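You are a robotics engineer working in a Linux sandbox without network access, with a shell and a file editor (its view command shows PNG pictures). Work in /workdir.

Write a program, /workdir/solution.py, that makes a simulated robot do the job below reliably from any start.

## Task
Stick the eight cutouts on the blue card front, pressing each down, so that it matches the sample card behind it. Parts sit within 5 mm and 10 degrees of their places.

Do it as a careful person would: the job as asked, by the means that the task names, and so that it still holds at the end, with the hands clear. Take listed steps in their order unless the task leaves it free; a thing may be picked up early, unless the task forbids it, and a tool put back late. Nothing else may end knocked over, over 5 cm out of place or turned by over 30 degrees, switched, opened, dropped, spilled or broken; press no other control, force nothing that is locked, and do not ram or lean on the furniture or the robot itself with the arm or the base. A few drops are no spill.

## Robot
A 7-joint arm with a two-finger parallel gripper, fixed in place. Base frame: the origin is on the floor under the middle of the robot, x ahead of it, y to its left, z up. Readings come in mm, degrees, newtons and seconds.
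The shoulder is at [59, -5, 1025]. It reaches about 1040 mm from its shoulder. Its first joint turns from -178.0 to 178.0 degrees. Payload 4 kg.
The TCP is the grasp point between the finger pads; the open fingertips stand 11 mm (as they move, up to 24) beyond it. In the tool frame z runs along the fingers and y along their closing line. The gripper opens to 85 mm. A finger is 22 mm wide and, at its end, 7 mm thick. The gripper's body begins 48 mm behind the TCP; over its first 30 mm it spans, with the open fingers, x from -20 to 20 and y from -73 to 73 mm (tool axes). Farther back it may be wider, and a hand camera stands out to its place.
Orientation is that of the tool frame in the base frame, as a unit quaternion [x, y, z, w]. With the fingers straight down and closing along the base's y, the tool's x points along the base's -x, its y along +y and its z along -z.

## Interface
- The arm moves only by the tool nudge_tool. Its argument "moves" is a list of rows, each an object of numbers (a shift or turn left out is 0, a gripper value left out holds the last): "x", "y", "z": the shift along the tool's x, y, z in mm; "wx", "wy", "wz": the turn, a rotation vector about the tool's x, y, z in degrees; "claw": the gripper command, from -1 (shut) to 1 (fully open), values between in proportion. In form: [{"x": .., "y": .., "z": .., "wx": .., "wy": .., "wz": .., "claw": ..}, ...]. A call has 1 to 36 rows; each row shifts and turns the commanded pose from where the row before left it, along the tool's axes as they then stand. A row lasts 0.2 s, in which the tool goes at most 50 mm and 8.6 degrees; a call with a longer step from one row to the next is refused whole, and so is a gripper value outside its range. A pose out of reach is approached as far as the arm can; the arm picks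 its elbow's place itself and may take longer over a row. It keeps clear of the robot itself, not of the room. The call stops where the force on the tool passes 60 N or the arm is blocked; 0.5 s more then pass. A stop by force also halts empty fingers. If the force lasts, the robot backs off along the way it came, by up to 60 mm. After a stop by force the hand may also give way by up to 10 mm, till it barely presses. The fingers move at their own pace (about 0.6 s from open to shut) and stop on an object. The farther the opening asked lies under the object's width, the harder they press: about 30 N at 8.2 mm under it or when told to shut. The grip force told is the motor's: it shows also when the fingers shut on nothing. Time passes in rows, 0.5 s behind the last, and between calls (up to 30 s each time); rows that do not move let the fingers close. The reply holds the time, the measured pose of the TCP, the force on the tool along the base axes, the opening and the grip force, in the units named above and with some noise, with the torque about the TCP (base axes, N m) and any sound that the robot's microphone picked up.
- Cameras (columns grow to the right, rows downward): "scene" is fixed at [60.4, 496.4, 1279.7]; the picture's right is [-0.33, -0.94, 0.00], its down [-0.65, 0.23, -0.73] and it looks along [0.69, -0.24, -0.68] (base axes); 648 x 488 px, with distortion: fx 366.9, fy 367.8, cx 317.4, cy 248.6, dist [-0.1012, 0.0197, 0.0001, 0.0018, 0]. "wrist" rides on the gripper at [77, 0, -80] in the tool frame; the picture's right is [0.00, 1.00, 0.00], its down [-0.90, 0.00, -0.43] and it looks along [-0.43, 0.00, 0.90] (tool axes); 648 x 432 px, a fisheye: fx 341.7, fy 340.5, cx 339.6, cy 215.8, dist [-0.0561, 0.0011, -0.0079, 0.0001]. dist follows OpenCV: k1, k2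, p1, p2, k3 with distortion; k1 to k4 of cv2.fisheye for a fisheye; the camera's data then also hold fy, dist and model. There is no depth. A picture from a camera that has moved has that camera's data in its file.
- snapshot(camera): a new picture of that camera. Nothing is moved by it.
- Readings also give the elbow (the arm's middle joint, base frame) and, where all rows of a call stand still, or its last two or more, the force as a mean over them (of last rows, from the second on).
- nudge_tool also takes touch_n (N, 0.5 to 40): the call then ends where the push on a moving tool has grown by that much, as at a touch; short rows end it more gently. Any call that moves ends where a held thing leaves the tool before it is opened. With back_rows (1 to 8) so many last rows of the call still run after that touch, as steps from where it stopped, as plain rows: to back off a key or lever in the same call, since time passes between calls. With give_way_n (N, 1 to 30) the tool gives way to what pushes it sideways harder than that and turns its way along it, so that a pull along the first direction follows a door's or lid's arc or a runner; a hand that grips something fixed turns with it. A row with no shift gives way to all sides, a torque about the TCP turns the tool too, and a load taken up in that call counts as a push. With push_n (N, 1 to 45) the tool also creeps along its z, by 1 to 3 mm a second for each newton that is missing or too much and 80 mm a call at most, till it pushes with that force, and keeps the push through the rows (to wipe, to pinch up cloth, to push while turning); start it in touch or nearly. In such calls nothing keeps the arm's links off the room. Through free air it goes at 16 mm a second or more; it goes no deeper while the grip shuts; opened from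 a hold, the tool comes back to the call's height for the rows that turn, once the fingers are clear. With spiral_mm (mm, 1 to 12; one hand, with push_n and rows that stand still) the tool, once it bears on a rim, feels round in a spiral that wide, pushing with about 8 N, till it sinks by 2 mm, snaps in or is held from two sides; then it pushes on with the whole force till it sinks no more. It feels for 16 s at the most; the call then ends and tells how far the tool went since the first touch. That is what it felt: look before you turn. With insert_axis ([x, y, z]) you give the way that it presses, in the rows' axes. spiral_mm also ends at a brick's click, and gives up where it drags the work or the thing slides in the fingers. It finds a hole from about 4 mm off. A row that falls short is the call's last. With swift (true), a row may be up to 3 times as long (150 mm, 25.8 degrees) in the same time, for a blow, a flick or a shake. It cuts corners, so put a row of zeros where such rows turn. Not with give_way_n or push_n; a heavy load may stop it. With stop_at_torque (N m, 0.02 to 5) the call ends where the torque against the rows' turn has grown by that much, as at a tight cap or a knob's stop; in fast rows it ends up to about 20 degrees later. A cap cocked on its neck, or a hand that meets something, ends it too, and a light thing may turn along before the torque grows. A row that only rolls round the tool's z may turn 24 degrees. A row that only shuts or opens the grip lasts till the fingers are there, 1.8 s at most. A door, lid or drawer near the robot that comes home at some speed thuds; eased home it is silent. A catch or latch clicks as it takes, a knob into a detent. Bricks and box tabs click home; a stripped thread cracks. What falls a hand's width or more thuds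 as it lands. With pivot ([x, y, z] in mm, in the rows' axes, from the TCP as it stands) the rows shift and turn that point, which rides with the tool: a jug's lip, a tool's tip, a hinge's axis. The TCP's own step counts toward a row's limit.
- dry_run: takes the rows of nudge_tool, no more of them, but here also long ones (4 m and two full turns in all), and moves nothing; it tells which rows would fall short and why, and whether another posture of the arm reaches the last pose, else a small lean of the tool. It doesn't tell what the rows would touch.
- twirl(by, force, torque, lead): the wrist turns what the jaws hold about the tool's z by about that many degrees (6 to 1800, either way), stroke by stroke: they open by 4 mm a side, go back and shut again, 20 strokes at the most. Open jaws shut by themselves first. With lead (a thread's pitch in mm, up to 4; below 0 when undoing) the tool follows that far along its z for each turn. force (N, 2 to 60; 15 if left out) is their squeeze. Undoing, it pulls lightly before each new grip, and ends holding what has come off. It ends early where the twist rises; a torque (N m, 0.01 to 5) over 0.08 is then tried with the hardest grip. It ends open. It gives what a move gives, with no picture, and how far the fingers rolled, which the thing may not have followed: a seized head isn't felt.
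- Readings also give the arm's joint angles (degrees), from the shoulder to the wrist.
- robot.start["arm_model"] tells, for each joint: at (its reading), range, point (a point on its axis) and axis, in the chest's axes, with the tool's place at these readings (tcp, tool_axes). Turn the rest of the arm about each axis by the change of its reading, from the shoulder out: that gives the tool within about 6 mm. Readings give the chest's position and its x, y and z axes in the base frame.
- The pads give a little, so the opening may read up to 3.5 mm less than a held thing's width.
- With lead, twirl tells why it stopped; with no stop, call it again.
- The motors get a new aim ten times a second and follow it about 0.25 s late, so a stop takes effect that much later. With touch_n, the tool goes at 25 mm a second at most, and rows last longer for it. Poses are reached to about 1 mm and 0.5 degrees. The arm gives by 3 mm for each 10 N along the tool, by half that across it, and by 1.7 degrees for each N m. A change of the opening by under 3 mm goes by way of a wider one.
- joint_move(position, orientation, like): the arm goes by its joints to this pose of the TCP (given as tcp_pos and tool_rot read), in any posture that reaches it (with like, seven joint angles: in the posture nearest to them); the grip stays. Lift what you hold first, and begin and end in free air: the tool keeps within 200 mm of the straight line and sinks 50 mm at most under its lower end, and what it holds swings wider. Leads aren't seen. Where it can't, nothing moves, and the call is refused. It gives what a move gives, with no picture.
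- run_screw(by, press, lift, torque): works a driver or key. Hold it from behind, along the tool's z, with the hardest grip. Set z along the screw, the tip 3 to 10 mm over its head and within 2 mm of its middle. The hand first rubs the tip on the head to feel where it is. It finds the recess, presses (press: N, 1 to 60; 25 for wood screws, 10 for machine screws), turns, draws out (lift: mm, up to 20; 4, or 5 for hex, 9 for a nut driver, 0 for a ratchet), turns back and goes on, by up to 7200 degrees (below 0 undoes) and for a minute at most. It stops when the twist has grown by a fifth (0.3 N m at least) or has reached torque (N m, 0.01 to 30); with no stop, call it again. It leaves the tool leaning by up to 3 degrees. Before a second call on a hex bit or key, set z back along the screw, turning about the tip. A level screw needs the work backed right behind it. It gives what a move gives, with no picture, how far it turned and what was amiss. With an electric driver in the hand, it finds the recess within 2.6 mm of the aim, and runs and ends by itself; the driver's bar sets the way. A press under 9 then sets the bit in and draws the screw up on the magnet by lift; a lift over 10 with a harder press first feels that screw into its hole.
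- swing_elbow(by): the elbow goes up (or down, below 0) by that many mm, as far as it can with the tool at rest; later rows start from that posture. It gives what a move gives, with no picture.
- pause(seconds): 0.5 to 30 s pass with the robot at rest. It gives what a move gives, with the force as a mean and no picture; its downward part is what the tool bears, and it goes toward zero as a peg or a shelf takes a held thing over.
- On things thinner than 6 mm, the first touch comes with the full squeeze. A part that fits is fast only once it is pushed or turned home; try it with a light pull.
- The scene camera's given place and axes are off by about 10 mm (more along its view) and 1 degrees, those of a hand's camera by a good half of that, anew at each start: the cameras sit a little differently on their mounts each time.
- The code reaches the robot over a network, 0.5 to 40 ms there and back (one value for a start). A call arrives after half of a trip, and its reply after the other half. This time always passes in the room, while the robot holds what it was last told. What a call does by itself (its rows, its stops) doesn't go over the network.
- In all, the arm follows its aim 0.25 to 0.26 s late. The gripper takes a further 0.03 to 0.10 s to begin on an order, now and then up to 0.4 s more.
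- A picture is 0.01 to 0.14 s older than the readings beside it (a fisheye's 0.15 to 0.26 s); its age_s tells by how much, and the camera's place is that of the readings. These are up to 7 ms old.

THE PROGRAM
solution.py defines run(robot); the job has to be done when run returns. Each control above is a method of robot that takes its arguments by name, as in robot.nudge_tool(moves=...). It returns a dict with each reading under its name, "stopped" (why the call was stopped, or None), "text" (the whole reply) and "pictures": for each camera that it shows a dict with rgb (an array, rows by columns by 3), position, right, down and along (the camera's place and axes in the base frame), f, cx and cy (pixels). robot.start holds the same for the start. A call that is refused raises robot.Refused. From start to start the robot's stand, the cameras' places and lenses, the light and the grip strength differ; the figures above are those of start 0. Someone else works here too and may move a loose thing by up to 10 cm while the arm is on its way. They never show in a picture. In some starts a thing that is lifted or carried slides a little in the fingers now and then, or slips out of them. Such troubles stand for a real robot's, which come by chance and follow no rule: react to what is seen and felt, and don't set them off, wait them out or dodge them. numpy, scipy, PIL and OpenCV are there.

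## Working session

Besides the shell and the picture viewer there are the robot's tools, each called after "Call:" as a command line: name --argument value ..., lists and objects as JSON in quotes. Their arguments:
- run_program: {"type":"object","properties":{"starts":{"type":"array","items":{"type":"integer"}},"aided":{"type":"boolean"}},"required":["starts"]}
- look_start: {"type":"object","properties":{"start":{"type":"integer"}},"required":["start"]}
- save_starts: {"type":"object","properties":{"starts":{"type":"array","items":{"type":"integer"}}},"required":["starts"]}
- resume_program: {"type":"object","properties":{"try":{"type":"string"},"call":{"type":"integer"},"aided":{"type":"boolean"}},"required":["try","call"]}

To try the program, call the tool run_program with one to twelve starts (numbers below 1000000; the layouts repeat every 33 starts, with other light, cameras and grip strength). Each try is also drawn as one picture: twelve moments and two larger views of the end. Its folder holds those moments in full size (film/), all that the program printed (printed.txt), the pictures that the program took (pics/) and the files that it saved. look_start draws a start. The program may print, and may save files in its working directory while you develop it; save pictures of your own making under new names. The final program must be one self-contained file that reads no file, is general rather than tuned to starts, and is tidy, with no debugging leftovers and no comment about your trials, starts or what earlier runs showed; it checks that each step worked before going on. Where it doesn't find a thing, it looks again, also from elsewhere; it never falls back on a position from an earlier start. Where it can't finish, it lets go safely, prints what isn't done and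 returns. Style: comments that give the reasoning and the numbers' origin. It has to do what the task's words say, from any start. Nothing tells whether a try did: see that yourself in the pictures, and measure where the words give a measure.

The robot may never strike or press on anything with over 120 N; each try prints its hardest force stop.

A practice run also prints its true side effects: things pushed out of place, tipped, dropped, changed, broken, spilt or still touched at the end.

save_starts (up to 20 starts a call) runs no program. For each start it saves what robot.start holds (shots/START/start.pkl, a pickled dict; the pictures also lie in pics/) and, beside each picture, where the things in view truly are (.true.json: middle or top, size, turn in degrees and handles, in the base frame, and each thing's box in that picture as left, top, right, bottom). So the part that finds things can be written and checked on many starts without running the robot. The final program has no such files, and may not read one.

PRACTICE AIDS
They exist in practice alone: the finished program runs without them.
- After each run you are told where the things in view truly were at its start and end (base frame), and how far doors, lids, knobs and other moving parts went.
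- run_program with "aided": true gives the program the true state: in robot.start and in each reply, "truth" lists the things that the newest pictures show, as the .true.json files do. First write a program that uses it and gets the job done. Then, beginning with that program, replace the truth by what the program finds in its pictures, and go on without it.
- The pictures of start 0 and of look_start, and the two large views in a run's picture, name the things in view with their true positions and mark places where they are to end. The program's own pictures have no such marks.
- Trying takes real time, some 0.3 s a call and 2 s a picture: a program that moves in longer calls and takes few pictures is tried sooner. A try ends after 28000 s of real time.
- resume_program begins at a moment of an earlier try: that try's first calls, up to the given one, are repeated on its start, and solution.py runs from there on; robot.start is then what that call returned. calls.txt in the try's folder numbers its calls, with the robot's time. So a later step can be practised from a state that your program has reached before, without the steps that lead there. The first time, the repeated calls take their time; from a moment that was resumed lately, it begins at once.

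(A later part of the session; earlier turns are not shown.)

Call:
run_program --starts '[0]' --aided true

```text
start 0: the program ran to its end; ended at 411 s after 255 calls; force stops 0; side effects: none; picture: runs/016_start0/film.png
truly, at the start (base frame, mm): sand bank cutout middle [361.0, 481.0, 759.0], turned -45.0 degrees; wave cutout middle [665.0, 177.0, 759.0], turned -45.0 degrees; turtle body cutout middle [703.0, 251.0, 759.0], turned -45.0 degrees; seaweed cutout middle [767.0, 187.0, 759.0], turned -45.0 degrees; fish cutout middle [445.0, 502.0, 759.0], turned -45.0 degrees; turtle shell cutout middle [382.0, 566.0, 759.0], turned -45.0 degrees; greeting cutout middle [463.0, 583.0, 759.0], turned -45.0 degrees; seashell cutout middle [774.0, 286.0, 759.0], turned -45.0 degrees; blue card front middle [544.0, 361.0, 750.0], turned -45.0 degrees; card project board middle [580.0, 396.0, 748.0], turned -45.0 degrees; sample card middle [654.0, 470.0, 807.0], turned -45.0 degrees
truly, at the end (base frame, mm): sand bank cutout middle [515.0, 331.0, 754.0], turned -45.0 degrees; wave cutout middle [577.0, 395.0, 754.0], turned -45.0 degrees; turtle body cutout middle [543.0, 367.0, 754.0], turned -33.0 degrees; seaweed cutout middle [497.0, 409.0, 754.0], turned -45.0 degrees; fish cutout middle [589.0, 323.0, 754.0], turned -45.0 degrees; turtle shell cutout middle [541.0, 369.0, 760.0], turned -38.0 degrees; greeting cutout middle [489.0, 354.0, 760.0], turned -45.0 degrees; seashell cutout middle [550.0, 293.0, 760.0], turned -47.0 degrees; blue card front middle [545.0, 361.0, 750.0], turned -45.0 degrees; card project board middle [580.0, 396.0, 748.0], turned -45.0 degrees; sample card middle [654.0, 470.0, 807.0], turned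 -45.0 degrees
   0.2 -0.1 -0.3] card [544.  361.5] -44.9
270s pick fish rank 0 angles [-46.   0.   0.] err [ 1.1  0.2 -0.7 -1. ] width 19.2/19.6
  hand: seen [ 0.1  0.2 -0.   1.4] true [-0.6 -0.1  0.8  1.1] 4
  fits fish True seen [-0.7  0.1  0.  -0. ] true [-1.  -0.2 -0.1 -0.3] card [544.3 361.3] -44.9
  push 12.2 [-3.6, -2.7, 12.2] 780.9
  fits fish True seen [-0.4  0.3  0.  -0.3] true [-1.4 -0.4 -0.1 -0.2] card [544.7 361.3] -44.9
307s pick turtle shell rank 0 angles [-45.2   0.    0. ] err [ 0.4  0.5  0.4 -0.2] width 36.1/36.3
  hand: seen [-0.1  0.4 -0.   4.1] true [ 0.   0.1  0.2 -0.3] 4
  fits turtle shell True seen [ 0.2  0.2  0.  -3.8] true [-0.1  0.4 -0.1 -4.2] card [544.5 361.2] -44.9
  push 10.6 [-3.6, -3.7, 10.6] 786.5
  fits turtle shell True seen [ 0.2  0.3  0.  -4.3] true [-0.4  0.4 -0.1 -4.1] card [544.7 361.1] -45.0
342s pick greeting rank 0 angles [-45.5   0.    0. ] err [ 0.8  0.1  0.7 -0.5] width 18.2/18.0
  hand: seen [-0.4 -0.1 -0.  -0.6] true [-0.4  0.2 -0.2  0. ] 0
  fits greeting True seen [0.3 1.3 0.  0.4] true [-0.2  1.3 -0.1  0.2] card [545.  361.2] -45.0
  push 9.8 [-3.3, -2.9, 9.8] 786.7
  fits greeting True seen [0.1 1.6 0.  0.2] true [ 0.1  1.  -0.1  0.2] card [545.  361.6] -45.0
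382s pick seashell rank 0 angles [-130.1   12.     0. ] err [ 0.1  0.5 -0.7  4.9] width 19.8/20.3
  hand: seen [-0.3 -0.5 -0.  -0.9] true [-0.7  0.2  1.  -5.4] 1
  fits seashell True seen [ 0.3  0.5  0.  -1.5] true [ 0.4  0.5 -0.1 -5.3] card [545.  361.6] -45.1
  push 12.2 [-3.2, -3.6, 12.2] 786.7
  fits seashell True seen [ 0.7  0.3  0.  -1.8] true [-0.   0.8 -0.1 -5.3] card [545.  361.1] -45.0
  fits sand bank True seen [-0.6  0.3  0.   0. ] true [ 1.2  1.9 -0.1  0.1] card [543.9 361.3] -45.0
  fits wave True seen [-0.6  0.4  0.   0.2] true [-0.1  1.2 -0.1 -0.2] card [543.9 361.3] -45.0
  fits turtle body True seen [-1.1  0.   0.  -0.1] true [-0.4  0.8 -0.1  0.1] card [543.9 361.3] -45.0
  fits seaweed True seen [ 0.6 -0.5  0.  -0.4] true [ 1.   0.3 -0.1 -0.2] card [543.9 361.3] -45.0
  fits fish True seen [-1.2 -0.   0.  -0.3] true [-0.   0.9 -0.1 -0.2] card [543.9 361.3] -45.0
  fits turtle shell True seen [ 0.2  0.2  0.  -4.5] true [ 1.3  1.2 -0.1 -4.1] card [543.9 361.3] -45.0
  fits greeting True seen [0.5 1.2 0.  0.3] true [ 0.7  2.  -0.1  0.2] card [543.9 361.3] -45.0
  fits seashell True seen [ 0.2  0.9  0.  -2.1] true [ 1.   1.4 -0.1 -5.3] card [543.9 361.3] -45.0
All eight cutouts are pressed down in their places.
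robot time 411.2 cpu 41 pictures 53
```

```bash
cd /workdir; cat runs/016_start0/printed.txt
```

```text
card [541.1 364.4 762.1] -45.0951928262543
felt [541.1 364.4 751.1]
cal [544.4 360.6 751.1] -45.05 mount [ 72.    2.4 -70.7] tint [ 96.3  99.2 104.5]
sample [ -0.5 161.3  66.2]  bank[ -0.2 -43.7   6.   -0.1] wave[-0.3 46.1  6.   0.2]  body[-4.1  2.7  6.  11.9] aweed[-67.8   0.2   6.    0.3] fish[59.1  3.9  6.   0.2] shell[-8.5  2.  12.  11.2] eting[-34.4 -46.   12.   -0.2] shell[ 51.7 -45.4  12.    3.3]
survey  bank[-0.5 -1.3 -2.   0.4] wave[-0.2 -1.5 -2.   0.4]  body[ 0.6  0.1 -4.  -0.2] aweed[ 1.3 -0.4 -3.  -0.1] fish[ 0.9  0.3 -3.1 -0.5] shell[ 0.4 -0.5 -2.3  0.7] eting[ 0.7  1.1 -3.  -0.5] shell[ 0.4  1.2 -2.9 -0.4]
75s pick sand bank rank 0 angles [-45.   0.   0.] err [-0.8 -0.4 -0.1  0. ] width 27.9/27.8
  hand: seen [ 0.4  0.8 -0.  -1.6] true [ 0.2  0.7  0.7 -1.7] 3
  fits sand bank True seen [0.3 0.5 0.  0.1] true [ 0.3  0.5 -0.1  0.1] card [544.4 360.6] -45.0
  push 11.8 [-3.5, -2.7, 11.8] 780.8
  push 12.3 [-2.7, -2.2, 12.3] 780.6
  push 11.8 [-4.1, -2.0, 11.8] 780.7
  fits sand bank True seen [0.  0.4 0.  0.2] true [ 0.6  0.7 -0.1  0. ] card [544.1 360.8] -44.9
132s pick wave rank 0 angles [-44.9   0.    0. ] err [-0.2 -0.2  0.5  0.1] width 22.7/22.3
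  hand: seen [-0.2  0.4 -0.  -0.4] true [-0.4  0.4 -0.4 -0.3] 1
  fits wave True seen [-0.5  0.4  0.   0.2] true [-0.2  0.5 -0.1 -0.3] card [544.5 360.7] -44.9
  push 13.0 [-4.8, -3.7, 13.0] 780.8
  push 11.8 [-4.1, -3.9, 11.8] 780.7
  push 13.1 [-5.1, -3.0, 13.1] 780.6
  fits wave True seen [-0.3  0.9  0.   0.1] true [-0.2 -0.  -0.1 -0.2] card [544.8 361.1] -45.0
193s pick turtle body rank 0 angles [-135.8    0.     0. ] err [ 0.9  0.5  0.1 -0.8] width 71.6/71.9
  hand: seen [ 0.4 -0.8  0.   0.8] true [ 0.5 -1.1  0.6  0.4] 2
  fits turtle body True seen [-0.9 -0.   0.  -0.1] true [-0.8 -0.2 -0.1  0. ] card [544.7 360.9] -44.9
  push 11.6 [-2.8, -2.5, 11.6] 780.7
  fits turtle body True seen [-1.  -0.2  0.   0.3] true [-0.3 -0.2 -0.1 -0. ] card [544.3 361.1] -44.9
232s pick seaweed rank 0 angles [-137.9    4.     0. ] err [-0.2  0.1  0.7  0.1] width 14.8/14.4
  hand: seen [ 0.1  3.3 -0.   0.6] true [ 0.1  3.  -0.1  0.7] 1
  fits seaweed True seen [ 0.4 -0.6  0.  -0.5] true [-0.5 -0.3 -0.1 -0.3] card [544.4 360.8] -44.9
  push 11.6 [-3.3, -3.5, 11.6] 780.8
  fits seaweed True seen [-0.1 -0.5  0.  -0.3] true [ 1.   0.2 -0.1 -0.3] card [544.  361.5] -44.9
270s pick fish rank 0 angles [-46.   0.   0.] err [ 1.1  0.2 -0.7 -1. ] width 19.2/19.6
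  hand: seen [ 0.1  0.2 -0.   1.4] true [-0.6 -0.1  0.8  1.1] 4
  fits fish True seen [-0.7  0.1  0.  -0. ] true [-1.  -0.2 -0.1 -0.3] card [544.3 361.3] -44.9
  push 12.2 [-3.6, -2.7, 12.2] 780.9
  fits fish True seen [-0.4  0.3  0.  -0.3] true [-1.4 -0.4 -0.1 -0.2] card [544.7 361.3] -44.9
307s pick turtle shell rank 0 angles [-45.2   0.    0. ] err [ 0.4  0.5  0.4 -0.2] width 36.1/36.3
  hand: seen [-0.1  0.4 -0.   4.1] true [ 0.   0.1  0.2 -0.3] 4
  fits turtle shell True seen [ 0.2  0.2  0.  -3.8] true [-0.1  0.4 -0.1 -4.2] card [544.5 361.2] -44.9
  push 10.6 [-3.6, -3.7, 10.6] 786.5
  fits turtle shell True seen [ 0.2  0.3  0.  -4.3] true [-0.4  0.4 -0.1 -4.1] card [544.7 361.1] -45.0
342s pick greeting rank 0 angles [-45.5   0.    0. ] err [ 0.8  0.1  0.7 -0.5] width 18.2/18.0
  hand: seen [-0.4 -0.1 -0.  -0.6] true [-0.4  0.2 -0.2  0. ] 0
  fits greeting True seen [0.3 1.3 0.  0.4] true [-0.2  1.3 -0.1  0.2] card [545.  361.2] -45.0
  push 9.8 [-3.3, -2.9, 9.8] 786.7
  fits greeting True seen [0.1 1.6 0.  0.2] true [ 0.1  1.  -0.1  0.2] card [545.  361.6] -45.0
382s pick seashell rank 0 angles [-130.1   12.     0. ] err [ 0.1  0.5 -0.7  4.9] width 19.8/20.3
  hand: seen [-0.3 -0.5 -0.  -0.9] true [-0.7  0.2  1.  -5.4] 1
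  fits seashell True seen [ 0.3  0.5  0.  -1.5] true [ 0.4  0.5 -0.1 -5.3] card [545.  361.6] -45.1
  push 12.2 [-3.2, -3.6, 12.2] 786.7
  fits seashell True seen [ 0.7  0.3  0.  -1.8] true [-0.   0.8 -0.1 -5.3] card [545.  361.1] -45.0
  fits sand bank True seen [-0.6  0.3  0.   0. ] true [ 1.2  1.9 -0.1  0.1] card [543.9 361.3] -45.0
  fits wave True seen [-0.6  0.4  0.   0.2] true [-0.1  1.2 -0.1 -0.2] card [543.9 361.3] -45.0
  fits turtle body True seen [-1.1  0.   0.  -0.1] true [-0.4  0.8 -0.1  0.1] card [543.9 361.3] -45.0
  fits seaweed True seen [ 0.6 -0.5  0.  -0.4] true [ 1.   0.3 -0.1 -0.2] card [543.9 361.3] -45.0
  fits fish True seen [-1.2 -0.   0.  -0.3] true [-0.   0.9 -0.1 -0.2] card [543.9 361.3] -45.0
  fits turtle shell True seen [ 0.2  0.2  0.  -4.5] true [ 1.3  1.2 -0.1 -4.1] card [543.9 361.3] -45.0
  fits greeting True seen [0.5 1.2 0.  0.3] true [ 0.7  2.  -0.1  0.2] card [543.9 361.3] -45.0
  fits seashell True seen [ 0.2  0.9  0.  -2.1] true [ 1.   1.4 -0.1 -5.3] card [543.9 361.3] -45.0
All eight cutouts are pressed down in their places.
robot time 411.2 cpu 41 pictures 53
```

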